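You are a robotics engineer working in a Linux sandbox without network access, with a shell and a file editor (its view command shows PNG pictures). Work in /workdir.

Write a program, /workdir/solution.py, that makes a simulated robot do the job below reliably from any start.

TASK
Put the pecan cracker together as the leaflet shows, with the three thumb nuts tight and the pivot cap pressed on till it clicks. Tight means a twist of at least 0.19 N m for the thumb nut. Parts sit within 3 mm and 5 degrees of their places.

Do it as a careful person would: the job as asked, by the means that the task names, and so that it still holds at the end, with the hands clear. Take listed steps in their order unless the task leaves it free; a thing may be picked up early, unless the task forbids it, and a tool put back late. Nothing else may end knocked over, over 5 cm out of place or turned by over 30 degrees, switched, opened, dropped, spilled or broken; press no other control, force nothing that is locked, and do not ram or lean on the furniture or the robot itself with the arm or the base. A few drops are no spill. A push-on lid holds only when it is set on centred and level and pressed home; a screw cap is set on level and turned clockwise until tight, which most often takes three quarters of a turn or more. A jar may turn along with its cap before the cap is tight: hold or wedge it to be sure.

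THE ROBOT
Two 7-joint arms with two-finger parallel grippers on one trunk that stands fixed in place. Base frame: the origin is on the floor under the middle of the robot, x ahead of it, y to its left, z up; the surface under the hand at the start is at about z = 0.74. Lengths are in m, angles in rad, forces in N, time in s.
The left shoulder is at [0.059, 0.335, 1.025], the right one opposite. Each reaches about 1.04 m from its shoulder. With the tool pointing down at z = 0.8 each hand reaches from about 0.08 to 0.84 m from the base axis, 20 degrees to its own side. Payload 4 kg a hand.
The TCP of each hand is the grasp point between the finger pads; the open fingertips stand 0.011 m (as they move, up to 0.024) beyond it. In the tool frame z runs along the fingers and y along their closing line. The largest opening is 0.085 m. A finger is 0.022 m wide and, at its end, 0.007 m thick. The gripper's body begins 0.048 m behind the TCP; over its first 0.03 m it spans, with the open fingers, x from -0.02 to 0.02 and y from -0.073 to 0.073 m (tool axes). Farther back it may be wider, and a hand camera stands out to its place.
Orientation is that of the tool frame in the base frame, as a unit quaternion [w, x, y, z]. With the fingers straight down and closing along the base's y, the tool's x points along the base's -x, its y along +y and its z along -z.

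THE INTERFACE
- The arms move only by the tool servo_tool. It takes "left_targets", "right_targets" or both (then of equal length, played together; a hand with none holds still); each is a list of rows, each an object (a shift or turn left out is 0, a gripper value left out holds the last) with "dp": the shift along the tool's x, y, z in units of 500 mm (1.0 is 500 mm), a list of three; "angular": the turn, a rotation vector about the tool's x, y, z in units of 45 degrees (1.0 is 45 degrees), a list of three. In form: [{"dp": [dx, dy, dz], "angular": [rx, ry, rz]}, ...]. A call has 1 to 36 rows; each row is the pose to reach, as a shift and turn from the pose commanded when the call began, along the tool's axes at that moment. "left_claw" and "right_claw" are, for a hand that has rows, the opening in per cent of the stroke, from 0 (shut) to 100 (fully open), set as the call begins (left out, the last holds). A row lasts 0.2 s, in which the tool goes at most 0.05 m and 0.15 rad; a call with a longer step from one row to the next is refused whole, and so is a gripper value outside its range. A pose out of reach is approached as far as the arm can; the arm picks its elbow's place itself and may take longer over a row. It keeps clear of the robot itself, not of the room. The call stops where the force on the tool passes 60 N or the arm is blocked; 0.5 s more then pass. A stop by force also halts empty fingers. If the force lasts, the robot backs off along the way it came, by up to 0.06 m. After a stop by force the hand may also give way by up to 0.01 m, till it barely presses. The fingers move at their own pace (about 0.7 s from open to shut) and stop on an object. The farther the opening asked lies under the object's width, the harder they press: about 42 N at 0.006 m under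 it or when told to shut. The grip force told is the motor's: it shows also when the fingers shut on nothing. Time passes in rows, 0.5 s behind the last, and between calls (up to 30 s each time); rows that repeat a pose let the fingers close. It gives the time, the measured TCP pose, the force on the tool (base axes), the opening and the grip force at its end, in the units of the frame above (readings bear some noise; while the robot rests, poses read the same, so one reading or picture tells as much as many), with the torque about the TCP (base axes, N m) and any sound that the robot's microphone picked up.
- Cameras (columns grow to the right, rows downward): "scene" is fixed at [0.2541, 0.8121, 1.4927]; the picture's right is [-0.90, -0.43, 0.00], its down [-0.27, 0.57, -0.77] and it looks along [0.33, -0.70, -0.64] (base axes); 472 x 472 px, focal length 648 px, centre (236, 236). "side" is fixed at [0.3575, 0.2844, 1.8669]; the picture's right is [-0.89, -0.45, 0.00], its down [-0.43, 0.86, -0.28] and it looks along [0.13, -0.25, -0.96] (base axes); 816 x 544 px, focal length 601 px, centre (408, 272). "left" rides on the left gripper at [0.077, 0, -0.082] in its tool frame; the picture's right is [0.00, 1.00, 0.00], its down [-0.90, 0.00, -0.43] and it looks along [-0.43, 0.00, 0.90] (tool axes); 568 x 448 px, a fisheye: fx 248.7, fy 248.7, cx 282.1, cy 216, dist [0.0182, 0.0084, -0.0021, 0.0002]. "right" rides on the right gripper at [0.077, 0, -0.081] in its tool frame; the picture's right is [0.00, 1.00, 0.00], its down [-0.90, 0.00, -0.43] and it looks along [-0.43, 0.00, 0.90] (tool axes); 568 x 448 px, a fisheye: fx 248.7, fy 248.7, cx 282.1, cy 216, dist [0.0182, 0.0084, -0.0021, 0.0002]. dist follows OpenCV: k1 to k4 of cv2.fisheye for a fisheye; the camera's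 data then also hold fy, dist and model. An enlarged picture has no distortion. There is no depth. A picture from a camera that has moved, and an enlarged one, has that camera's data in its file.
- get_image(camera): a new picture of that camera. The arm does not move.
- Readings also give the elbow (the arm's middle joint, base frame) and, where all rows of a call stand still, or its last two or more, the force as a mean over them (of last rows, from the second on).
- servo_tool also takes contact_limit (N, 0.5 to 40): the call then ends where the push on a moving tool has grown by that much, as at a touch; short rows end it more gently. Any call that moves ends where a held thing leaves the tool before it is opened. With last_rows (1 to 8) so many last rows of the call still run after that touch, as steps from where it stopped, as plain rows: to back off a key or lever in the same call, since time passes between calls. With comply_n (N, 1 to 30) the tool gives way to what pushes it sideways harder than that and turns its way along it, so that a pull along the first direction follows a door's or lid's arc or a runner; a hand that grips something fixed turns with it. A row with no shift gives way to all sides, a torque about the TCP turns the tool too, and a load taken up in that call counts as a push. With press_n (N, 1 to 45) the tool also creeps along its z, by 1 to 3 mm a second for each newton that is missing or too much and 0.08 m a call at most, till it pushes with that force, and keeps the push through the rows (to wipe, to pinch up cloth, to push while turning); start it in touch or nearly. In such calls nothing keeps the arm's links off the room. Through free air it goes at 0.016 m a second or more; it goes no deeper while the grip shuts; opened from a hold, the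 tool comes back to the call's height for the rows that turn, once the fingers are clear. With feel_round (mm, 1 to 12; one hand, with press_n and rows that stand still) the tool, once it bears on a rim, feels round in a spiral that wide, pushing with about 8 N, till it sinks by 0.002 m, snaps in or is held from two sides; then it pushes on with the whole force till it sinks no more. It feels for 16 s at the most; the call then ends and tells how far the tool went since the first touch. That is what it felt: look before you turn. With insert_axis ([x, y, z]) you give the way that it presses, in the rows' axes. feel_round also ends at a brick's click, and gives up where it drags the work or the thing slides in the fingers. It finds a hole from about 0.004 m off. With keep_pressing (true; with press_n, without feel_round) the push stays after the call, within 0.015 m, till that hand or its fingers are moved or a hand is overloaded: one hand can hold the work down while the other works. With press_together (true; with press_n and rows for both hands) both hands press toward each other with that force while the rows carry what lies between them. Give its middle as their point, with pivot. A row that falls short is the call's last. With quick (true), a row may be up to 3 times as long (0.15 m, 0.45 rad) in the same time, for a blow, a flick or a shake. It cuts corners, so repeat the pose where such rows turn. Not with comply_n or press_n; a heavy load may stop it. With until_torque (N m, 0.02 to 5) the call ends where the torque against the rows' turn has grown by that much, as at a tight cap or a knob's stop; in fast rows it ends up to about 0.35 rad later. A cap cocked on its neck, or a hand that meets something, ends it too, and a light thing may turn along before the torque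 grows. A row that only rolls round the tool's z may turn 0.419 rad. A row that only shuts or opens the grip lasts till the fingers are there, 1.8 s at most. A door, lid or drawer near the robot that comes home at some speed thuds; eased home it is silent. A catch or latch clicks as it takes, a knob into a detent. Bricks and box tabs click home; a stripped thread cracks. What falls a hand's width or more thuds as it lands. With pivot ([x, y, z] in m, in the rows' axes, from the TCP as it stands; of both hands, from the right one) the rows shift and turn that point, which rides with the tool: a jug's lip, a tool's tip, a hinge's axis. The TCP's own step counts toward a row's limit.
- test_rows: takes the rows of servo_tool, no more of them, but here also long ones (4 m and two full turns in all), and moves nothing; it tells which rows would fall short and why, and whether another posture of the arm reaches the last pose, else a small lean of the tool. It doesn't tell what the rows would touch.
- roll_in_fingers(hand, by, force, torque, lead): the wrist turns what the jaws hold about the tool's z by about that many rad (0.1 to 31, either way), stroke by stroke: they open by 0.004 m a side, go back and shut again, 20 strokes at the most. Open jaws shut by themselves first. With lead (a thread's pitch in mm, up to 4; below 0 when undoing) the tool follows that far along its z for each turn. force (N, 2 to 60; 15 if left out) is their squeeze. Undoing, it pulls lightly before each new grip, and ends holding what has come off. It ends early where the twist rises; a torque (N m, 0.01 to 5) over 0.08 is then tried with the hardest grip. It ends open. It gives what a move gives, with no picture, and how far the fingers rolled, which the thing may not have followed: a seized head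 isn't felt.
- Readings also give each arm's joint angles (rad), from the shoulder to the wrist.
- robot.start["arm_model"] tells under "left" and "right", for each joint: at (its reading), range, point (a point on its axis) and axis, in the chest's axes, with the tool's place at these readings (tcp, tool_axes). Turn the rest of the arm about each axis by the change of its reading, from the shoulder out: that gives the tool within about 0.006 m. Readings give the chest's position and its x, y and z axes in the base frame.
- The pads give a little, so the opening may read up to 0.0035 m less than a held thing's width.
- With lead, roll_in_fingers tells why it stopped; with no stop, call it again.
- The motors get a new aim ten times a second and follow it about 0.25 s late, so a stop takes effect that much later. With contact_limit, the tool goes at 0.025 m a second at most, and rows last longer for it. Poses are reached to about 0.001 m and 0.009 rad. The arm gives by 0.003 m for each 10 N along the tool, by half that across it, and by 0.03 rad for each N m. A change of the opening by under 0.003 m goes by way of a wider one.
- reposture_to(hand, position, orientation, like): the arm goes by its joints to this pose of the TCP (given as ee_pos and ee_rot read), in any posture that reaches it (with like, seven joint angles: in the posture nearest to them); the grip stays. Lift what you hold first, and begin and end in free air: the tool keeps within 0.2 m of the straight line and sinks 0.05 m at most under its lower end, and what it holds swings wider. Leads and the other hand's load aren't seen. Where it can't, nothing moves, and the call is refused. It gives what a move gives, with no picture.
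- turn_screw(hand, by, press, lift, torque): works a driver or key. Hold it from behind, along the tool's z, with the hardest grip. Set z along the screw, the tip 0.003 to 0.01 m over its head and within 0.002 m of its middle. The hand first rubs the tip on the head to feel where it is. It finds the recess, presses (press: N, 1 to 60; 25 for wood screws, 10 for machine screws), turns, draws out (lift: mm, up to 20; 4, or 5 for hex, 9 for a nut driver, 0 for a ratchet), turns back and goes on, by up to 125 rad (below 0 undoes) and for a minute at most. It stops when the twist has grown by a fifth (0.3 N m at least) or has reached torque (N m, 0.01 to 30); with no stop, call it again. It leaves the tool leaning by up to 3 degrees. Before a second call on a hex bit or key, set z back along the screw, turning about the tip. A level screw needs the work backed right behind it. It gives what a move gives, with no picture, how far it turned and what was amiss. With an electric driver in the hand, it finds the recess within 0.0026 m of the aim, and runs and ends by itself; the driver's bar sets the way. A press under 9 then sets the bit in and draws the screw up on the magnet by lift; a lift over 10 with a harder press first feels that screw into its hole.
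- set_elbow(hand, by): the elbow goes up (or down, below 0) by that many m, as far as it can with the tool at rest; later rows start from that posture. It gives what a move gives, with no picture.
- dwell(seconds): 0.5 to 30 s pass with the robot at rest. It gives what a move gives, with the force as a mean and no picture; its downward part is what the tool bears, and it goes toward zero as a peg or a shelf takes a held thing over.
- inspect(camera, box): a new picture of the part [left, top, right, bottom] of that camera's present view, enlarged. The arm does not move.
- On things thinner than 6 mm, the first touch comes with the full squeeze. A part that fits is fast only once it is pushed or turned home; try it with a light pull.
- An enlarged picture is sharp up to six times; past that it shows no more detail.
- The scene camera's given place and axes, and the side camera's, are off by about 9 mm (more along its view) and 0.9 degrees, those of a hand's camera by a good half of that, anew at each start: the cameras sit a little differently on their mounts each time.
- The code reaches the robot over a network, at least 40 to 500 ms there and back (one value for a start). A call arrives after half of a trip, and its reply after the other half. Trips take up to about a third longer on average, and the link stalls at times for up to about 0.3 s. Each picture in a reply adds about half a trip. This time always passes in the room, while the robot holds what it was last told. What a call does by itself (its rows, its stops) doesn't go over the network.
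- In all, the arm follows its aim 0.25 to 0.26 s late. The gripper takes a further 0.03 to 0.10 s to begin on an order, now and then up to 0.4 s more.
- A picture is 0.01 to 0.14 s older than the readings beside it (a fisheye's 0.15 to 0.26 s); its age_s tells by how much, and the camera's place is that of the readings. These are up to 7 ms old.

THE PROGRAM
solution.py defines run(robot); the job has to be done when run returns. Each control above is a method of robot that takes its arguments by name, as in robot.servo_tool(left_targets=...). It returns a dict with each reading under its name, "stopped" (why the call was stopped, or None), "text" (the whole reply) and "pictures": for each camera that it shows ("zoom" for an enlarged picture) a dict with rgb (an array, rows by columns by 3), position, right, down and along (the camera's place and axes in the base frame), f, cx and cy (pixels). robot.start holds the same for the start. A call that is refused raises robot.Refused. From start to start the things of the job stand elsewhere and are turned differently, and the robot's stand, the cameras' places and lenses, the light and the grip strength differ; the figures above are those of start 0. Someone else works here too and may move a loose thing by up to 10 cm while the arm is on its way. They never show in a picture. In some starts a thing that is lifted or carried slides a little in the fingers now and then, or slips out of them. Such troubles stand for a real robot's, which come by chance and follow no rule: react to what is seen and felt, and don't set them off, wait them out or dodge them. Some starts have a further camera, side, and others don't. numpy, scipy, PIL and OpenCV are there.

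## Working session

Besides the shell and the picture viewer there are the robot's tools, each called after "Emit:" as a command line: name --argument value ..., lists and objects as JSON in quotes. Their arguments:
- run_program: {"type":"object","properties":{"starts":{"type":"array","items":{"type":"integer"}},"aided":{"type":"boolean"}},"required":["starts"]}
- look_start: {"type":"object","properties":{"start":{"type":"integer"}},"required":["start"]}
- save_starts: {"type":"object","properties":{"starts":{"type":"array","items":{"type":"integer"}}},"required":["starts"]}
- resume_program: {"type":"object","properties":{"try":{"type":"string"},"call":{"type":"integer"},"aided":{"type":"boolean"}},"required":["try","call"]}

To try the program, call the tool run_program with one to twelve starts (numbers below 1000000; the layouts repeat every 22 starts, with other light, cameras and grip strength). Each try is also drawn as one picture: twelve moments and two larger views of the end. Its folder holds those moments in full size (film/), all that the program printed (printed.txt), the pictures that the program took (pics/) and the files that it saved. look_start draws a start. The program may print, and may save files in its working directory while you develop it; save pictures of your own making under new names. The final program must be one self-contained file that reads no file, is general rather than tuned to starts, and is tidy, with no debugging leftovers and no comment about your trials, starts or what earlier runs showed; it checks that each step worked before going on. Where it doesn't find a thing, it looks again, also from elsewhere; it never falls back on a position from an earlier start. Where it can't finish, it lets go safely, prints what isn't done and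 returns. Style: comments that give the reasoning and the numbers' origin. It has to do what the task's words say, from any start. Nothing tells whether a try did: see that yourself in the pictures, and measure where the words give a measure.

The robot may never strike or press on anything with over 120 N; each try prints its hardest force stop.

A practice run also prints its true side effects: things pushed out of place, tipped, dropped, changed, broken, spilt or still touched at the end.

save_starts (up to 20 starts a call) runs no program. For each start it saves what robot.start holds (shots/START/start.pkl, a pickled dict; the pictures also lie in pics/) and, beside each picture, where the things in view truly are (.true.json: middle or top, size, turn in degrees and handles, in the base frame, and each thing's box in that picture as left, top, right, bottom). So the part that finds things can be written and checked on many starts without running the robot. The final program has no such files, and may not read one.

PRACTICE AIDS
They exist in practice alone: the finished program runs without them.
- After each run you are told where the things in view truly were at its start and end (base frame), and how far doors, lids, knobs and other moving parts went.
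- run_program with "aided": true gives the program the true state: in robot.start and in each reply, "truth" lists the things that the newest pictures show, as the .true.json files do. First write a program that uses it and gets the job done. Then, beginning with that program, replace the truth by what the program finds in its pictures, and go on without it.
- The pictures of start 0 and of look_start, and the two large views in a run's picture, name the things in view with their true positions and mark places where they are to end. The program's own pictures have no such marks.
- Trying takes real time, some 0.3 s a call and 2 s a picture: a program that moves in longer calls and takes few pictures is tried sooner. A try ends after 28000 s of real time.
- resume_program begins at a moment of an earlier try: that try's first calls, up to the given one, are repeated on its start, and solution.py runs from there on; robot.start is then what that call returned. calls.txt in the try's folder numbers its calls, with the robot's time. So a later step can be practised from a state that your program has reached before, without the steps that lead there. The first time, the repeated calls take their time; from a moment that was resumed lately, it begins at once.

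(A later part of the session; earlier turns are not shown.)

```bash
cd /workdir && sed -n 800,1170p solution.py
```

```text
RIGHTING = 65 * DEG     # a quarter turn from this tilt ends at -25 degrees, with the camera well over the table
HOVER = 0.06            # the hand looks from this far above where it will grip or let go
SLACK = 7 * MM          # the fingers let go by opening this much
# The tool's pose on the part, the part's poses when taken and put, and its axis that points up when it's put.
Plan = collections.namedtuple("Plan", "cost arm grip tool take put up", defaults=[np.inf] + [None] * 6)


def fingers(opening):
    return hand_shape(round(min(opening, STROKE) / MM))


def room(shape, T, things):
    return min([thing.gap(shape, T) for thing in things], default=1.0)


def awkwardness(arm, T, opening, things):
    """What speaks against a pose of the hand; infinite where it's out of reach or would touch something.

    The limits follow from the arm model's joint ranges. Costs are in the unit of the grips': 1 for 5 degrees of tilt.
    """
    stretch, twist = max(arm.stretch(T), arm.stretch(raised(T, HOVER))), abs(arm.winding(T) - np.pi)
    wrist = apply(T, (0, 0, -WRIST))
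    inward = T[:2, 2] @ unit((arm.shoulder - wrist)[:2])    # a tool that points back bends the wrist most
    outward = max(0, -inward) * (T[2, 2] > -0.5)            # steep and in line with the forearm, it flips the wrist
    if (not 0.35 < stretch < REACH or twist > np.pi - 0.3 or inward > 0.3 or outward > 0.35
            or wrist[0] < 0.22 or arm.side * wrist[1] < -0.25):
        return np.inf
    hand = fingers(opening)
    gap = room(hand, T, things)
    if gap < 0.8 * MM or apply(T, hand.corners)[:, 2].min() < TABLE + MM:
        return np.inf
    tried = sum(norm(off[:2]) < 0.02 and norm(off[3:]) < 0.3 for off in (difference(T, F) for F in arm.shunned))
    return (max(0, 1 - gap / (8 * MM)) * 3 + max(0, stretch - 0.68) * 20 + outward * 5
            + max(0, twist - 2.4) + max(0, -arm.side * wrist[1]) * 4 + tried * 6)


def pinches(kind, up):
    """The holds on a fallen part: those that turn it a quarter toward upright, and dearer ones that only move it."""
    for grip, sense, tilt in itertools.product(PINCHES[kind.name], (1, -1), (RIGHTING, *TILTS)):
        line = sense * flat(0, 0, 0, grip.heading)[:3, 1].round()
        toward = np.cross(line, up)
        then = toward if tilt == RIGHTING else up
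        stable = any(rest[2, :3] @ then > 0.5 for rest in kind.rests)
        if line @ up or tilt == RIGHTING and not (stable and then[2] > up[2]):
            continue
        z = -np.cos(tilt) * up - np.sin(tilt) * toward
        tool = np.eye(4)
        tool[:3] = np.c_[np.cross(line, z), line, z, grip.tips - z * (fingertip(grip.width) - 9 * MM)]
        for side in up, then:           # the fingers keep 2 mm off the table, before and after
            low = (apply(tool, fingers(grip.width).corners) @ side).min() - (kind.shape.corners @ side).min()
            tool = shifted(tool, side * max(0, 2 * MM - low))
        yield 0 if tilt == RIGHTING else 8 + abs(tilt) / (5 * DEG), grip, tool, then


@functools.cache
def holds(name, up):
    """Each (cost, grip, tool's pose on the part, its axis that ends up) where only the pads touch; cheapest first."""
    part = Thing(KINDS[name], np.eye(4))
    options = pinches(part.kind, np.array(up)) if up[2] < 1 else (
        (grip.cost + abs(tilt) / (5 * DEG), grip, grip.tool(turned, tilt), UP) for grip in GRIPS[name]
        for turned in (0, np.pi)[:1 + (part.kind.period > 4)] for tilt in TILTS)
    return sorted((o for o in options if part.gap(fingers(o[1].width + 4 * MM), o[2]) > MM), key=first)


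def best_plan(arms, part, things, place=None, only=None):
    """The cheapest way to take a part (with any grip, or only that one) and, if a place is given, to put it there."""
    best = Plan()
    ends = [(levelled(part.pose), 10 * MM)] + [(place, SLACK)] * (place is not None)
    options = [option for option in holds(part.name, part.side_up) if only in (None, option[1])]
    for (cost, grip, tool, up), arm in itertools.product(options, arms):
        poses = []
        for pose, slack in ends:
            if cost >= best.cost:
                break
            more, T = min(((awkwardness(arm, T @ tool, grip.width + slack, things), T)
                           for T in part.kind.alike(pose)), key=first)
            cost += more
            poses.append(T)
        if cost < best.cost:
            best = Plan(cost, arm, grip, tool, poses[0], poses[-1], up)
    return best


def free_spots(part, up, things, arm, tool):
    """Yields clear poses on the table, near enough for either hand, for a part that this arm holds so."""
    grid = sorted(itertools.product(np.arange(0.34, 0.64, 0.03), np.arange(-0.3, 0.31, 0.03)),
                  key=lambda p: np.hypot(p[0] - 0.4, p[1]))
    rest = part.shape.laid(up)
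    facing = lean_and_yaw(rest @ tool @ DOWN)[1]
    for x, y in grid:
        if room(NUT, flat(x, y, TABLE), things) < 0.03:
            continue
        for winding in np.array([180, 135, 225, 90, 270, 45, 315]) * DEG:
            T = flat(x, y, TABLE, arm.bearing(np.array([x, y, 0])) + arm.side * winding - facing) @ rest
            if room(part.shape, T, things) >= 0.03 and awkwardness(arm, T @ tool, STROKE, things) < 2:
                yield T


def route(arm, goal, things, load=None):
    """Poses that lead to the goal: up, across and down, as low as leaves room for the hand and its load.

    The load is a part's shape and its pose in the tool frame.
    """
    bodies = [(fingers(STROKE if load is None else arm.opening), np.eye(4))] + [load] * (load is not None)

    def lowest(T):
        return min(apply(T @ offset, shape.corners)[:, 2].min() for shape, offset in bodies) - TABLE

    def clear(T):
        return lowest(T) > 0.02 and all(room(shape, T @ offset, things) > 8 * MM for shape, offset in bodies)

    for front, height in itertools.product((np.inf, 0.66, 0.56), (0.05, 0.075, 0.11, 0.15)):
        a, b = (arm.drawn_in(raised(T, max(0, height - lowest(T)))) for T in (arm.aim, goal))
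        back = [shifted(T, (min(0, front - T[0, 3]), 0, 0)) for T in (a, b)]        # away from the leaflet
        across = arm.path([a, *back, b], 0.02)[len(arm.path([a], 0.02)):]
        if all(clear(T) for T in across):
            return [a, *back, b, goal]
    raise Trouble("there is no clear way for the hand")


# ---------------------------------------------------------------- the job

# The leaflet's steps: the part, its place on the bed (x, y, z in mm, yaw in degrees), and the height at which
# its underside first comes down to what it must fit over or between. Places follow from the bed's studs and guides.
Step = collections.namedtuple("Step", "number name place entry")
ORDER = (("anvil", -113, 12, 14, 0, 53), ("nut", -113, 12, 40, 0, 53), ("ram", 24, 12, 14, 0, 34),
         ("keeper", -10, 12, 34, 90, 57.7), ("nut", -10, 40, 44, 0, 57.7), ("nut", -10, -16, 44, 0, 57.7),
         ("lever", 84, -18, 14, 0, 43.3), ("cap", 84, -18, 34, 0, 43.3), ("bar", 54, 12, 34, 0, 54),
         ("guard", -60, 12, 14, 0, 21))
STEPS = [Step(number, name, flat(x * MM, y * MM, z * MM, yaw * DEG), entry * MM)
         for number, (name, x, y, z, yaw, entry) in enumerate(ORDER)]
RAM_STEP, LEVER_STEP = STEPS[2], STEPS[6]
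LOOSE_FIT = {"nut": 6.5 * MM, "cap": 1.5 * MM}      # how far over its seat the thread or the catch stops a part
PITCH = 1 * MM          # of the studs, which are M6
TIGHT = 0.19            # N m, as asked
JITTER = 0.02           # N m: the noise of a torque reading
Held = collections.namedtuple("Held", "part hold width up")     # its pose in the tool frame; its axis that was up


class Job:
    """What is known of the table, and the steps of the work. One hand works at a time; the other waits at its home."""

    def __init__(self, robot):
        self.arms = [Arm(robot, "left"), Arm(robot, "right")]
        self.things, self.bed = [], None
        self.busy = None        # the arm that is out over the table
        self.held = None        # what that hand holds
        self.last_seen = {}     # by name: where to begin looking for a thing that's missing
        self.dropped = set()    # the names of parts that have fallen, and so may lie any way up
        self.misses = collections.defaultdict(list)     # by name: where a part seemed to be, but couldn't be taken

    def others(self, *but):
        return [thing for thing in self.things if thing not in but]

    def fitted(self, step):
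        return next((thing for thing in self.things if thing.step is step), None)

    # ------------------------------------------------------------ moving about

    def move(self, *goals, **options):
        """Move the busy hand, and watch that what it holds is still there."""
        arm = self.busy
        stopped = arm.move(*goals, **options)
        if self.held:
            part = self.held.part
            part.pose = arm.pose @ self.held.hold
            if arm.opening < self.held.width - 4 * MM:
                self.held = None
                self.dropped.add(part.name)
                raise Trouble(f"the {part.name} slipped out of the fingers")
        return stopped

    def travel(self, arm, goal, opening=None):
        """Bring a hand to a pose through free air, once the other one is out of the way."""
        if goal is not arm.home:
            self.park(other for other in self.arms if other is not arm)
        self.busy = arm
        if arm.stuck or arm.twisted and not self.held:
            # The joints' way is known only to 0.2 m, so it begins high up and back from the leaflet.
            high = arm.drawn_in(raised(arm.aim, max(0, 0.95 - arm.aim[2, 3])))
            self.move(high, shifted(high, (min(0, 0.55 - high[0, 3]), 0, 0)), step=0.03)
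            arm.straighten()
        part = self.held and self.held.part
        way = route(arm, goal, self.others(part), part and (part.shape, self.held.hold))
        stopped = self.move(*way, opening=opening, step=0.03 if part else 0.04)
        if stopped:
            arm.shunned.append(goal)
            raise Trouble(f"the {arm.name} arm was stopped on its way: {stopped}")

    def park(self, arms):
        for arm in arms:
            if norm(arm.pose[:3, 3] - arm.home[:3, 3]) > 0.01:
                self.travel(arm, arm.home)
                self.busy = None

    def look_down(self, point, radius, winding=0.6):
        """A picture of the surroundings of a point from 0.2 m above; for a far point the hand leans."""
        arm = min(self.arms, key=lambda arm: norm(point - arm.shoulder) - 0.08 * (arm is self.busy))
        bearing = arm.bearing(point)
        for lean in np.arange(0, 41, 5) * DEG:
            T = (flat(*point[:2], TABLE, bearing) @ frame(turn=(0, -lean, 0))
                 @ flat(0, 0, 0.2, arm.side * winding) @ DOWN)
            if arm.stretch(T) < REACH and room(fingers(STROKE), T, self.things) > 0.02:
                break
        self.travel(arm, arm.drawn_in(T), STROKE)
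        return arm.look(point, radius)

    # ------------------------------------------------------------ looking

    def overviews(self, aside):
        """Two rows of three pictures that take in the whole worktop, all shifted that far aside."""
        views = []
        for y, far, order in (-0.33, 0.69, -1), (0.02, 0.66, 1), (0.33, 0.69, -1):
            arm = self.arms[y + aside < 0]
            for x, pitch, middle, radius in ((0.52, -12, 0.47, 0.24), (far, 12, 0.77, 0.29))[::order]:
                self.travel(arm, arm.drawn_in(frame((x, y + aside, 1.08), (0, -pitch * DEG, 0)) @ DOWN), STROKE)
                views.append(arm.look((middle, y + aside, TABLE), radius))
        return views

    def calibrate(self, arm):
        """Find how the camera really sits on the hand, from three views of the bed that must agree.

        The hand turns by a third of a circle between them and steps aside, or the camera's roll wouldn't show.
        """
        middle, views = self.bed.middle, []
        bearing = arm.bearing(middle)
        for winding, aside in (60, 0.07), (180, 0), (300, -0.07):
            T = flat(*middle[:2], 0.90, bearing) @ flat(0, -arm.side * aside, 0, arm.side * winding * DEG) @ DOWN
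            self.travel(arm, arm.drawn_in(T), STROKE)
            views.append(arm.look(middle, 0.15))
        doubt = 10, 10, 0.05, 0.1, 0.1, 3
        for depth in 0, -0.01, 0.01:        # the bare slab first: its outline can't be mistaken for another edge
            arm.fix = frame((0, 0, depth))
            T = fit(SLAB, on_table(self.bed.pose), views, doubt, (20, 20, 14, 10, 7, 5), calibrate=True)[0]
            T, quality, _ = fit(BED, T, views, doubt, (4, 3, 2, 1, 1, 0.6), calibrate=True)
            if quality > 0.72:
                self.bed.pose, arm.calibrated = T, True
                return
        arm.fix = np.eye(4)
        raise Trouble("the views of the bed don't agree")

    def survey(self, step, aside):
        """Find the bed and all that isn't on it yet; large things first, as they hide and mimic small ones."""
        views = self.overviews(aside)
        if not (all(arm.calibrated for arm in self.arms) and self.see_bed(views, (6, 4, 2, 1), least=0.65)):
            found = max(filter(None, (find(KINDS["bed"], [view], []) for view in views)), key=first, default=None)
            if not found:
                raise Trouble("the cracker's bed is nowhere to be seen")
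            if not self.bed:
                self.bed = Thing(KINDS["bed"], found[1])
            self.move_bed(found[1])
        self.last_seen.update({thing.name: thing.middle for thing in self.things if not thing.step})
        self.things = [self.bed] + [thing for thing in self.things if thing.step or thing.name == "leaflet"]
        for arm in self.arms:
            if not arm.calibrated:
                self.calibrate(arm)
        if not self.fitted(step):
            self.see_fallen_in(step)
        wanted = ["leaflet", "tray"] + [step.name for step in STEPS]
        for thing in self.others(self.bed):
            wanted.remove(thing.name)
        for name in sorted(wanted, key=list(KINDS).index):
            found = find(KINDS[name], views, self.things, name in self.dropped, self.misses[name])
            if name == "leaflet" and not found:     # the hands must keep clear of it; parts are sought in their turn
                found = find(KINDS[name], views + self.overviews(aside + 0.06), self.things)
            if found:
                self.things.append(Thing(KINDS[name], found[1]))

    def see_fallen_in(self, step):
        """A part that slipped out over its place may have dropped into it, where a search of the table misses it."""
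        if step.name in self.dropped:
            kind, place = KINDS[step.name], raised(self.place_of(step), LOOSE_FIT.get(step.name, 0))
            view = self.look_down(apply(place, kind.shape.middle), kind.shape.radius + 0.04)
            score, T = kind.settle(place, [view], cover_of(self.things), (4, 2, 1, 0.6))
            if score > 0.7:
                self.things.append(Thing(kind, T))

    def seek(self, kind):
        """Look for a missing part from close by and from two sides: where it was, round the bed, then all over."""
        points = [*apply(self.bed.pose, [(-0.08, 0, 0), (0.08, 0, 0)])]
        points += [np.array([x, y, TABLE]) for y in (-0.45, -0.22, 0, 0.22, 0.45) for x in (0.38, 0.58, 0.76)]
        if kind.name in self.last_seen:
            points.insert(0, self.last_seen[kind.name])
        for point in points:
            found = find(kind, [self.look_down(point, 0.16, winding) for winding in (0.6, 2.6)], self.things, True)
            if found:
                self.things.append(Thing(kind, found[1]))
                self.dropped.add(kind.name)
                return self.things[-1]
        raise Trouble(f"no {kind.name} is to be seen")

    def move_bed(self, T):
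        change = T @ inv(self.bed.pose)
        for thing in [self.bed] + [thing for thing in self.things if thing.step]:
            thing.pose = change @ thing.pose

    def see_bed(self, views, reaches, least=0.45):
        """Bring the bed's pose up to date; it rests on the table, whatever earlier pictures said."""
        T, quality, seen = fit(BED, on_table(self.bed.pose), views, (3, 3, 0.5, 0.1, 0.1, 1), reaches,
                               cover_of(self.others(self.bed)))
        if quality < least or seen < 0.05:
            return False
        self.move_bed(T)
        return True

    def expect_bed(self, view, reaches):
        if not self.see_bed([view], reaches):
            raise Trouble("the bed isn't where it was")

    def see_loose(self, part, view):
        """Measure where a part lies, and which way up if it may have fallen."""
        kind, others = part.kind, self.others(part)
        score, pose = kind.settle(part.pose, [view], cover_of(others), (6, 4, 2, 1, 0.6))
        rival = part.name in self.dropped and find(kind, [view], others, fallen=True)
        if rival and rival[0] > score + 0.03:
            score, pose = rival
        if score < 0.45:
            self.misses[part.name].append(part.middle)
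            raise Trouble(f"the {part.name} isn't where it was")
        if not kind.period and pose[:3, 2] @ part.pose[:3, 2] > np.cos(DEG):        # a round part has no heading
            pose[:3, :3] = part.pose[:3, :3]
        part.pose = levelled(pose)

    def see_held(self, view):
        """Measure how the part lies in the fingers. It can slide and tip between the pads, not across them.

        Depth shows poorly in one picture, so the last hold is trusted while it fits, and slid ones are tried only then.
        """
        part, hold, width, _ = self.held
        pads = frame((0, 0, fingertip(width) - 6 * MM))

        def tried(T):
            T, quality, _ = fit(part.shape, T, [view], (2, 0.7, 0.7, 0.7, 3, 0.7), (2.5, 1.5, 1, 0.6, 0.4),
                                axes=view.tool[:3, :3])
            return quality, T

        quality, T = tried(view.tool @ hold)
        # A slide down the pads looks like a shift along the tool's x, and is the likelier past a grip's usual 1.2 mm.
        middle, forth = apply(T, part.shape.middle), view.tool[:3, 0]
        sight = middle - view.pose[:3, 3]
        excess = (middle - apply(view.tool @ hold, part.shape.middle)) @ forth - 1.2 * MM
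        if excess > 0:
            quality, T = tried(shifted(T, -sight * excess / (sight @ forth)))
        if quality < 0.8:
            slides = itertools.product((0, -4, 4), (0, 3, 6), (0, -7, 7, -15, 15))
            slid = max((tried(view.tool @ pads @ frame((x * MM, 0, z * MM), (0, tip * DEG, 0)) @ inv(pads) @ hold)
                        for x, z, tip in slides), key=first)
            if slid[0] > quality + 0.1:
                quality, T = tried(slid[1])
        if quality > 0.5:
            part.pose, self.held = T, self.held._replace(hold=inv(view.tool) @ T)
        return quality > 0.5

    # ------------------------------------------------------------ taking and putting

    def plan(self, part, place):
        """How to bring a part to its place, or else to a free spot from which that is easier; and which it is.

        Without a place, any free spot will do. A fallen part always goes to a free spot, turned on the way.
        """
        things, direct = self.others(part), Plan()
        if place is not None and part.side_up[2] == 1:
            direct = best_plan(self.arms, part, things, place)
        if direct.cost > 5.5:       # about what it's worth to set a part down and take it anew
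            pick, spots = best_plan(self.arms, part, things), []
            if pick.arm is None:
                self.misses[part.name].append(part.middle)
                raise Trouble(f"neither hand can get at the {part.name}")
            for spot in free_spots(part, pick.up, things + self.reserved(), pick.arm, pick.tool):
                then = best_plan(self.arms, Thing(part.kind, spot), things, place if pick.up[2] == 1 else None).cost
                spots.append((then, spot))
```

```bash
cd /workdir && sed -n 1170,1524p solution.py
```

```text
                spots.append((then, spot))
                if then < 3 or len(spots) >= (7 if min(spots, key=first)[0] < 8 else 40):
                    break
            then, spot = min(spots, key=first, default=(np.inf, None))
            if then + 2.5 < direct.cost:
                return pick._replace(put=spot), False
        if direct.arm is None:
            raise Trouble(f"no grip will bring the {part.name} to its place")
        return direct, True

    def take(self, part, place):
        """Grip the part, after a look from close above. Returns the pose it is to get, and whether that's the place."""
        for _ in range(4):
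            plan, direct = self.plan(part, place)
            part.pose = plan.take
            self.travel(plan.arm, raised(plan.take @ plan.tool, HOVER), STROKE)
            self.see_loose(part, plan.arm.look(part.middle, part.shape.radius + 0.02))
            change = difference(part.pose, plan.take)
            if norm(change[:3]) < 8 * MM and norm(change[3:]) < 8 * DEG:
                self.grasp(part, part.pose @ plan.tool, plan.grip.width)
                return plan.put, direct
        raise Trouble(f"the {part.name} won't hold still")

    def grasp(self, part, take, width):
        """Come down from above, as wide open as there is room for, and close the fingers."""
        arm, things = self.busy, self.others(part)
        more = next((more for more in (18, 14) if room(fingers(width + more * MM), take, things) > 3 * MM), 10)
        self.move(raised(take, HOVER), raised(take, 0.04), opening=width + more * MM, rest=0)
        if self.move(take, step=4 * MM, contact_limit=8):
            arm.shunned.append(take)
            raise Trouble(f"the fingers were stopped on the way to the {part.name}")
        arm.grip(0)
        if abs(arm.opening - width) > 3.5 * MM:
            raise Trouble(f"the fingers didn't close on the {part.name}")
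        missed = apply(inv(take), arm.pose[:3, 3]) * (1, 0, 1)        # along y the closing fingers centre the part
        self.held = Held(part, frame(-missed) @ inv(take) @ part.pose, arm.opening, part.side_up)

    def let_go(self):
        arm, self.held = self.busy, None
        arm.grip(arm.opening + SLACK + MM)
        arm.move(arm.drawn_in(raised(arm.aim, HOVER)))

    def look_at_held(self):
        part = self.held.part
        middle = (part.pose[:3, 3] + self.busy.pose[:3, 3]) / 2
        return self.busy.look(middle, min(part.shape.radius, 0.05) + 0.03)

    def set_down(self, spot):
        """Lay the held part on a free spot, ending on a light touch."""
        part = self.held.part
        self.travel(self.busy, raised(spot, 0.04) @ inv(self.held.hold))
        self.see_held(self.look_at_held())
        goal = spot @ inv(self.held.hold)
        self.move(raised(goal, 15 * MM), rest=0)
        self.move(raised(goal, -MM), step=1.5 * MM, contact_limit=5)
        self.let_go()
        part.pose = spot

    # ------------------------------------------------------------ making room for the lever

    def site(self):
        """Where the bed must go for the lever's handle to clear the leaflet; None if it does so already.

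        Drawn back by one of its blocks, the bed swings round by some 0.45 degrees a millimetre, which shortens the way.
        """
        leaflet, tray = ([thing for thing in self.things if thing.name == name] for name in ("leaflet", "tray"))
        if self.fitted(LEVER_STEP) or room(LEVER, self.bed.pose @ LEVER_STEP.place, leaflet) > 3 * MM:
            return None
        for back, swing in itertools.product(range(8, 100, 2), (0, 0.45, -0.45)):
            T = self.bed.pose @ flat(-back * MM, 0, 0, np.clip(swing * back, -22, 22) * DEG)
            if room(LEVER, T @ LEVER_STEP.place, leaflet) > 8 * MM and room(BED, T, leaflet + tray) > 8 * MM:
                return T
        return None

    def reserved(self):
        """Stand-ins for what will yet take up room on the table: the lever's handle, and the bed if it's to move."""
        site = self.site()
        lever = Thing(KINDS["lever"], raised((self.bed.pose if site is None else site) @ LEVER_STEP.place, -14 * MM))
        return [lever] if site is None else [lever, Thing(self.bed.kind, site)]

    def make_room(self):
        """Clear loose parts from where the lever's handle will be, and draw the bed back if the leaflet is there."""
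        for _ in range(4):
            reserved, site = self.reserved(), self.site()
            for part in self.others(self.bed):
                if part.name in GRIPS and not part.step and room(
                        part.shape, part.pose, [thing for thing in reserved if thing.kind is not part.kind]) < 0.02:
                    self.set_down(self.take(part, None)[0])
            if site is None:
                return
            self.drag_bed(site)
        raise Trouble("the bed can't be drawn back from the leaflet")

    def drag_bed(self, site):
        """Pull the bed by the block on the side to which it is to turn: the fingers alone can't twist it enough."""
        bed, turn = self.bed, difference(site, self.bed.pose)[5]
        grip = GRIPS["bed"][int(turn > DEG)]
        plan = best_plan(self.arms, bed, [thing for thing in self.others(bed) if not thing.step], site, grip)
        arm = plan.arm
        if arm is None:
            raise Trouble("neither hand can get at the bed")
        self.travel(arm, raised(plan.take @ plan.tool, HOVER), STROKE)
        self.expect_bed(arm.look(bed.middle, 0.12), (5, 3, 2, 1))
        self.grasp(bed, bed.pose @ plan.tool, grip.width)
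        hold, self.held = self.held.hold, None      # it's never to be lifted
        goal = site @ inv(hold)
        self.move(goal, step=2 * MM, contact_limit=40)
        lag = (goal - arm.pose)[:3, 3] * (1, 1, 0)          # the arm gives under the pull of some 20 N
        self.move(shifted(goal, lag), step=2 * MM, contact_limit=20)
        self.move(arm.pose, step=4 * MM)
        block = frame(apply(arm.pose @ hold, grip.tips))
        led = on_table(arm.pose @ hold)
        self.let_go()
        arm.grip(STROKE)
        view = arm.look(led[:3, 3], 0.14)
        for slip in sorted(range(-24, 25, 3), key=abs):         # the bed may have turned between the fingers
            self.move_bed(block @ flat(0, 0, 0, slip * DEG) @ inv(block) @ led)
            if self.see_bed([view], (8, 6, 4, 2, 1), least=0.55):
                return
        raise Trouble("the bed isn't where it was drawn to")

    # ------------------------------------------------------------ fitting

    def place_of(self, step):
        """Where a part belongs; the bar follows the two pins as they stand."""
        if step.name != "bar":
            return self.bed.pose @ step.place
        a, b = self.fitted(RAM_STEP).pose[:3, 3], apply(self.fitted(LEVER_STEP).pose, (0, 30 * MM, 0))
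        return flat(*(a + b)[:2] / 2, self.bed.pose[2, 3] + step.place[2, 3], np.arctan2(*(b - a)[1::-1]))

    def insert(self, step, put):
        """Hold the part over its place, line it up by what one picture shows of both, and lower it by feel."""
        arm, part = self.busy, self.held.part
        turn = flat(0, 0, 0, lean_and_yaw(inv(self.place_of(step)) @ put)[1])      # which of its like poses
        turn = min(part.kind.alike(np.eye(4)), key=lambda T: norm(T - turn)) if part.kind.period else turn
        entry, end = step.entry - step.place[2, 3], LOOSE_FIT.get(step.name, 0)

        def tool(height):
            return raised(self.place_of(step) @ turn, height) @ inv(self.held.hold)

        def look(view, reaches):
            if not self.see_held(view):
                raise Trouble(f"the {part.name} can't be made out in the fingers")
            self.expect_bed(view, reaches)
            touches = room(fingers(arm.opening), tool(end), self.others(part)) < 0
            if touches or arm.stretch(tool(entry)) > REACH + 8 * MM:
                raise Trouble(f"the {part.name} has slid too far in the fingers")

        self.travel(arm, tool(0.072 - step.place[2, 3]))        # 14 mm over the highest stud
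        look(arm.look((part.middle + self.place_of(step)[:3, 3]) / 2, 0.09), (5, 3, 2, 1))
        # An error of depth shows as one along the tool's x, so further tries go that way first.
        for aside in (0, 0), (0, 0), (1.2, 0), (-1.2, 0), (0, 1), (0, -1), (2.4, 0), (-2.4, 0):
            self.move(tool(entry + 5 * MM), step=0.015)
            look(self.look_at_held(), (2, 1, 0.6, 0.4))
            offset = arm.pose[:3, :3] @ np.r_[aside, 0] * MM
            way = [shifted(tool(height), offset) for height in (entry + 3 * MM, end - 1.5 * MM)]
            self.move(*way, step=1.5 * MM, contact_limit=10)
            height = part.pose[2, 3] - self.place_of(step)[2, 3]
            if height < end + 2.8 * MM:         # whatever it can catch on lies 5 mm or more higher
                return
            if 1.5 * MM < height - entry < 8 * MM:      # nothing stands that high: it's farther along the line of sight
                sight = part.middle - apply(arm.pose, arm.mount[:3, 3])
                felt = shifted(part.pose, sight * (entry - height) / sight[2])
                self.held = self.held._replace(hold=inv(arm.pose) @ felt)
            self.move(raised(arm.aim, max(0, entry - height) + 4 * MM), step=4 * MM, rest=0)
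        raise Trouble(f"the {part.name} won't go onto its place")

    def press_cap(self):
        """Push the cap home, and try it with a light pull.

        The arm yields some 0.8 mm a newton, so the push aims deep enough that the force is what ends it.
        """
        arm = self.busy
        for force in 18, 26, 34:
            self.move(raised(arm.aim, -0.025 - force * MM), step=1.5 * MM, contact_limit=force)
            if self.move(raised(arm.aim, 8 * MM), step=0.5 * MM, contact_limit=3):
                return
        raise Trouble("the cap doesn't click on")

    def strokes(self, nut, seat):
        """The arm that has most room to turn this nut, and its poses over one stroke, clockwise."""
        things, grip, options = self.others(nut), GRIPS["nut"][0], []
        for arm, tilt in itertools.product(sorted(self.arms, key=lambda arm: arm is not self.busy), TILTS[:9]):
            yaws = arm.bearing(seat) + arm.side * np.arange(22.5, 340, 15)[::-arm.side] * DEG
            poses = [flat(*seat, yaw) @ grip.tool(0, tilt) for yaw in yaws]
            free = [awkwardness(arm, T, grip.width + SLACK, things) < np.inf for T in poses]
            for count in range(13, 3, -1):          # half a turn if it can be, an eighth at least
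                starts = [k for k in range(len(free)) if sum(free[k:k + count]) == count]
                if starts:
                    k = min(starts, key=lambda k: abs(k + count / 2 - len(free) / 2))
                    options.append((count - abs(tilt) / (4 * DEG) + 2 * (arm is self.busy), arm, poses[k:k + count]))
                    break
            if options and options[-1][0] == 15:
                break
        if not options:
            raise Trouble("neither hand has room to turn the nut")
        return max(options, key=first)[1:]

    def tighten(self, nut):
        """Run the nut down in quick strokes; from its seat on, turn it in small steps and read the twist at each.

        The fingers slip round a nut that is tight, so even the hardest grip doesn't strip the thread.
        """
        seat, width = self.place_of(nut.step)[:3, 3], GRIPS["nut"][0].width
        arm, stroke = self.strokes(nut, seat)
        self.travel(arm, raised(stroke[0], HOVER), width + SLACK + MM)
        self.expect_bed(arm.look(seat, 0.06), (4, 2, 1, 0.6))
        stroke = [shifted(T, self.place_of(nut.step)[:3, 3] - seat) for T in stroke]
        seat = self.place_of(nut.step)[:3, 3]
        if self.move(stroke[0], step=4 * MM, contact_limit=8):
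            raise Trouble("the fingers met something on the way to the nut")
        down = [raised(T, -PITCH * k / 24) for k, T in enumerate(stroke)]        # the hand follows the thread
        turns, seated, twists = 0, False, []
        while turns < 11:           # the thread has six and a half
            arm.grip(0)
            if abs(arm.opening - width) > 3 * MM:
                break
            if seated:      # two of the nut's twelve flats: as each passes the pads, the twist rises to a peak
                twists.append(self.wring(arm.path(down[:5], 0.01, 7.6 * DEG), seat))
                seated = twists[-1] > TIGHT - 2.5 * JITTER
                if twists[-1] > TIGHT + 4.5 * JITTER or sum(twist > TIGHT + JITTER for twist in twists[-5:]) >= 3:
                    return self.let_go()
            else:
                seated = arm.play(arm.path(down, 0.01), until_torque=TIGHT - 2 * JITTER) or turns > 7
            if arm.stuck:
                raise Trouble("the arm can't follow the nut round")
            done = int(np.argmin([norm(difference(T, arm.aim)[3:]) for T in stroke]))
            turns += max(done, 2) / 24
            arm.play([arm.aim] * 2 + arm.path(stroke[done::-1], 0.01), width + SLACK + MM)
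        else:
            arm.grip(0)     # a nut that hasn't caught its thread comes off with a light pull, to be set on anew
            if arm.move(raised(arm.aim, 0.02), step=MM, contact_limit=3):
                raise Trouble("the nut doesn't get tight")
            self.held = Held(nut, inv(stroke[0]) @ raised(self.place_of(nut.step), LOOSE_FIT["nut"]), arm.opening, UP)
        nut.step = None
        self.dropped.add("nut")
        raise Trouble("the nut isn't on its thread")

    def wring(self, poses, axis):
        """Turn through the poses, one to a call, as a twist soon relaxes. Returns the highest twist about the axis."""
        arm, highest = self.busy, 0
        for T in poses:
            arm.play([T])
            highest = max(highest, arm.torque[2] + np.cross(arm.pose[:3, 3] - axis, arm.force)[2])
            if highest > TIGHT + 4.5 * JITTER:
                break
        return highest

    def see_fitted(self, part, view):
        """Measure a part on its seat. Returns how far its middle is from its place; infinite if it's askew or gone."""
        self.see_bed([view], (3, 2, 1, 0.6))
        place = min(part.kind.alike(self.place_of(part.step)), key=lambda T: norm(difference(T, part.pose)[3:]))
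        start = flat(*part.pose[:2, 3], place[2, 3], lean_and_yaw(part.pose)[1])
        T, quality, _ = fit(part.shape, start, [view], (2, 2, 0.3, 0.5, 0.5, 3), (6, 4, 2, 1, 0.6),
                            cover_of(self.others(part)))
        if quality < 0.6 or part.kind.apart(T, place)[1] > (15 if part.name == "lever" else 4.5) * DEG:
            return np.inf
        part.pose = levelled(T)
        return norm(part.middle - apply(place, part.shape.middle))

    def check(self, part, there=False):
        """See that a part sits at its place, from where the hand is if it's there, else or if need be from elsewhere.

        The ram slides and the lever swings: half the error allowed is reason enough to set them right.
        """
        middle, radius = apply(self.place_of(part.step), part.shape.middle), part.shape.radius + 0.03
        if there:
            self.busy.grip(STROKE)
        for winding in [None] * there + [0.6, 2.6, 4.2]:
            view = self.look_down(middle, radius, winding) if winding else self.busy.look(middle, radius)
            off = self.see_fitted(part, view)
            if part.name in ("ram", "lever") and 1.5 * MM < off < np.inf and winding != 4.2:
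                self.shove(part)
            elif off < 2.7 * MM:
                return
        if off == np.inf and not any(self.fitted(step) for step in STEPS[part.step.number + 1:]):
            part.step = None
            self.dropped.add(part.name)
        raise Trouble(f"the {part.name} doesn't sit at its place")

    def shove(self, part):
        """Take hold of a part on its seat and slide it to its place."""
        plan = best_plan(self.arms, part, self.others(part), self.place_of(part.step))
        if plan.arm:
            self.travel(plan.arm, raised(plan.take @ plan.tool, HOVER), STROKE)
            self.grasp(part, plan.take @ plan.tool, plan.grip.width)
            self.move(plan.put @ plan.tool, step=MM, contact_limit=10)
            self.let_go()

    def fetch(self, step):
        """Get the step's part into a hand that can bring it to its place. Returns the pose it is to get there."""
        kind, place = KINDS[step.name], self.place_of(step)
        loose = [thing for thing in self.things if thing.kind is kind and not thing.step]
        part = min(loose, key=lambda thing: norm(thing.middle - place[:3, 3])) if loose else self.seek(kind)
        for _ in range(6):          # at worst it's drawn near, turned twice and taken anew
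            put, direct = self.take(part, place)
            if direct:
                return put
            self.set_down(put)
        raise Trouble(f"no grip will bring the {part.name} to its place")

    def mount(self, step):
        """Do one step of the leaflet. Nut and cap are tried by feel, the other parts by eye."""
        part, fresh = self.fitted(step), not self.fitted(step)
        if fresh:
            if step.name == "lever":
                self.make_room()
            if step.name == "bar":      # its pins may have moved while the cap went on
                self.check(self.fitted(LEVER_STEP))
                self.check(self.fitted(RAM_STEP))
            self.insert(step, self.fetch(step))
            part = self.held.part
            if step.name == "cap":
                self.press_cap()
            self.let_go()
            part.step = step
        if step.name in ("nut", "cap"):
            part.pose = self.place_of(step)
            if step.name == "nut":
                self.tighten(part)
        else:
            self.check(part, there=fresh)
        if step.name == "bar":          # through it, the lever now sets the ram
            self.check(self.fitted(LEVER_STEP))

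    def clear_hand(self):
        """Lay down what the hand holds, and bring it up."""
        if self.held:
            part, hold, _, up = self.held
            things = self.others(part) + self.reserved()
            spot = next(free_spots(part, up, things, self.busy, inv(hold)), None)
            if spot is None:
                raise Trouble(f"there is no room to lay the {part.name} down")
            self.set_down(spot)
        elif self.busy:
            self.let_go()


def run(robot):
    """After any trouble the hand is cleared and the table looked over anew; a step gets eight tries."""
    job, steps, failures = Job(robot), list(STEPS), 0
    while failures < 11:            # the last three only serve to get the hands clear
        try:
            job.clear_hand()
            if steps and failures < 8:
                job.survey(steps[0], aside=(0, 0.04, -0.04)[failures % 3])
                while steps:
                    job.mount(steps[0])
                    steps, failures = steps[1:], 0
            job.park(job.arms)
            break
        except (Trouble, robot.Refused, ValueError, cv2.error) as trouble:      # the last two: a useless picture
            print(f"Trouble: {trouble}.")
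            failures += 1
    print("Not done: " + ", ".join(step.name for step in steps) + "." if steps else "The cracker is assembled.")
```

```bash
cd /workdir && cp solution.py out/final_032.py
```

```text
(no output)
```

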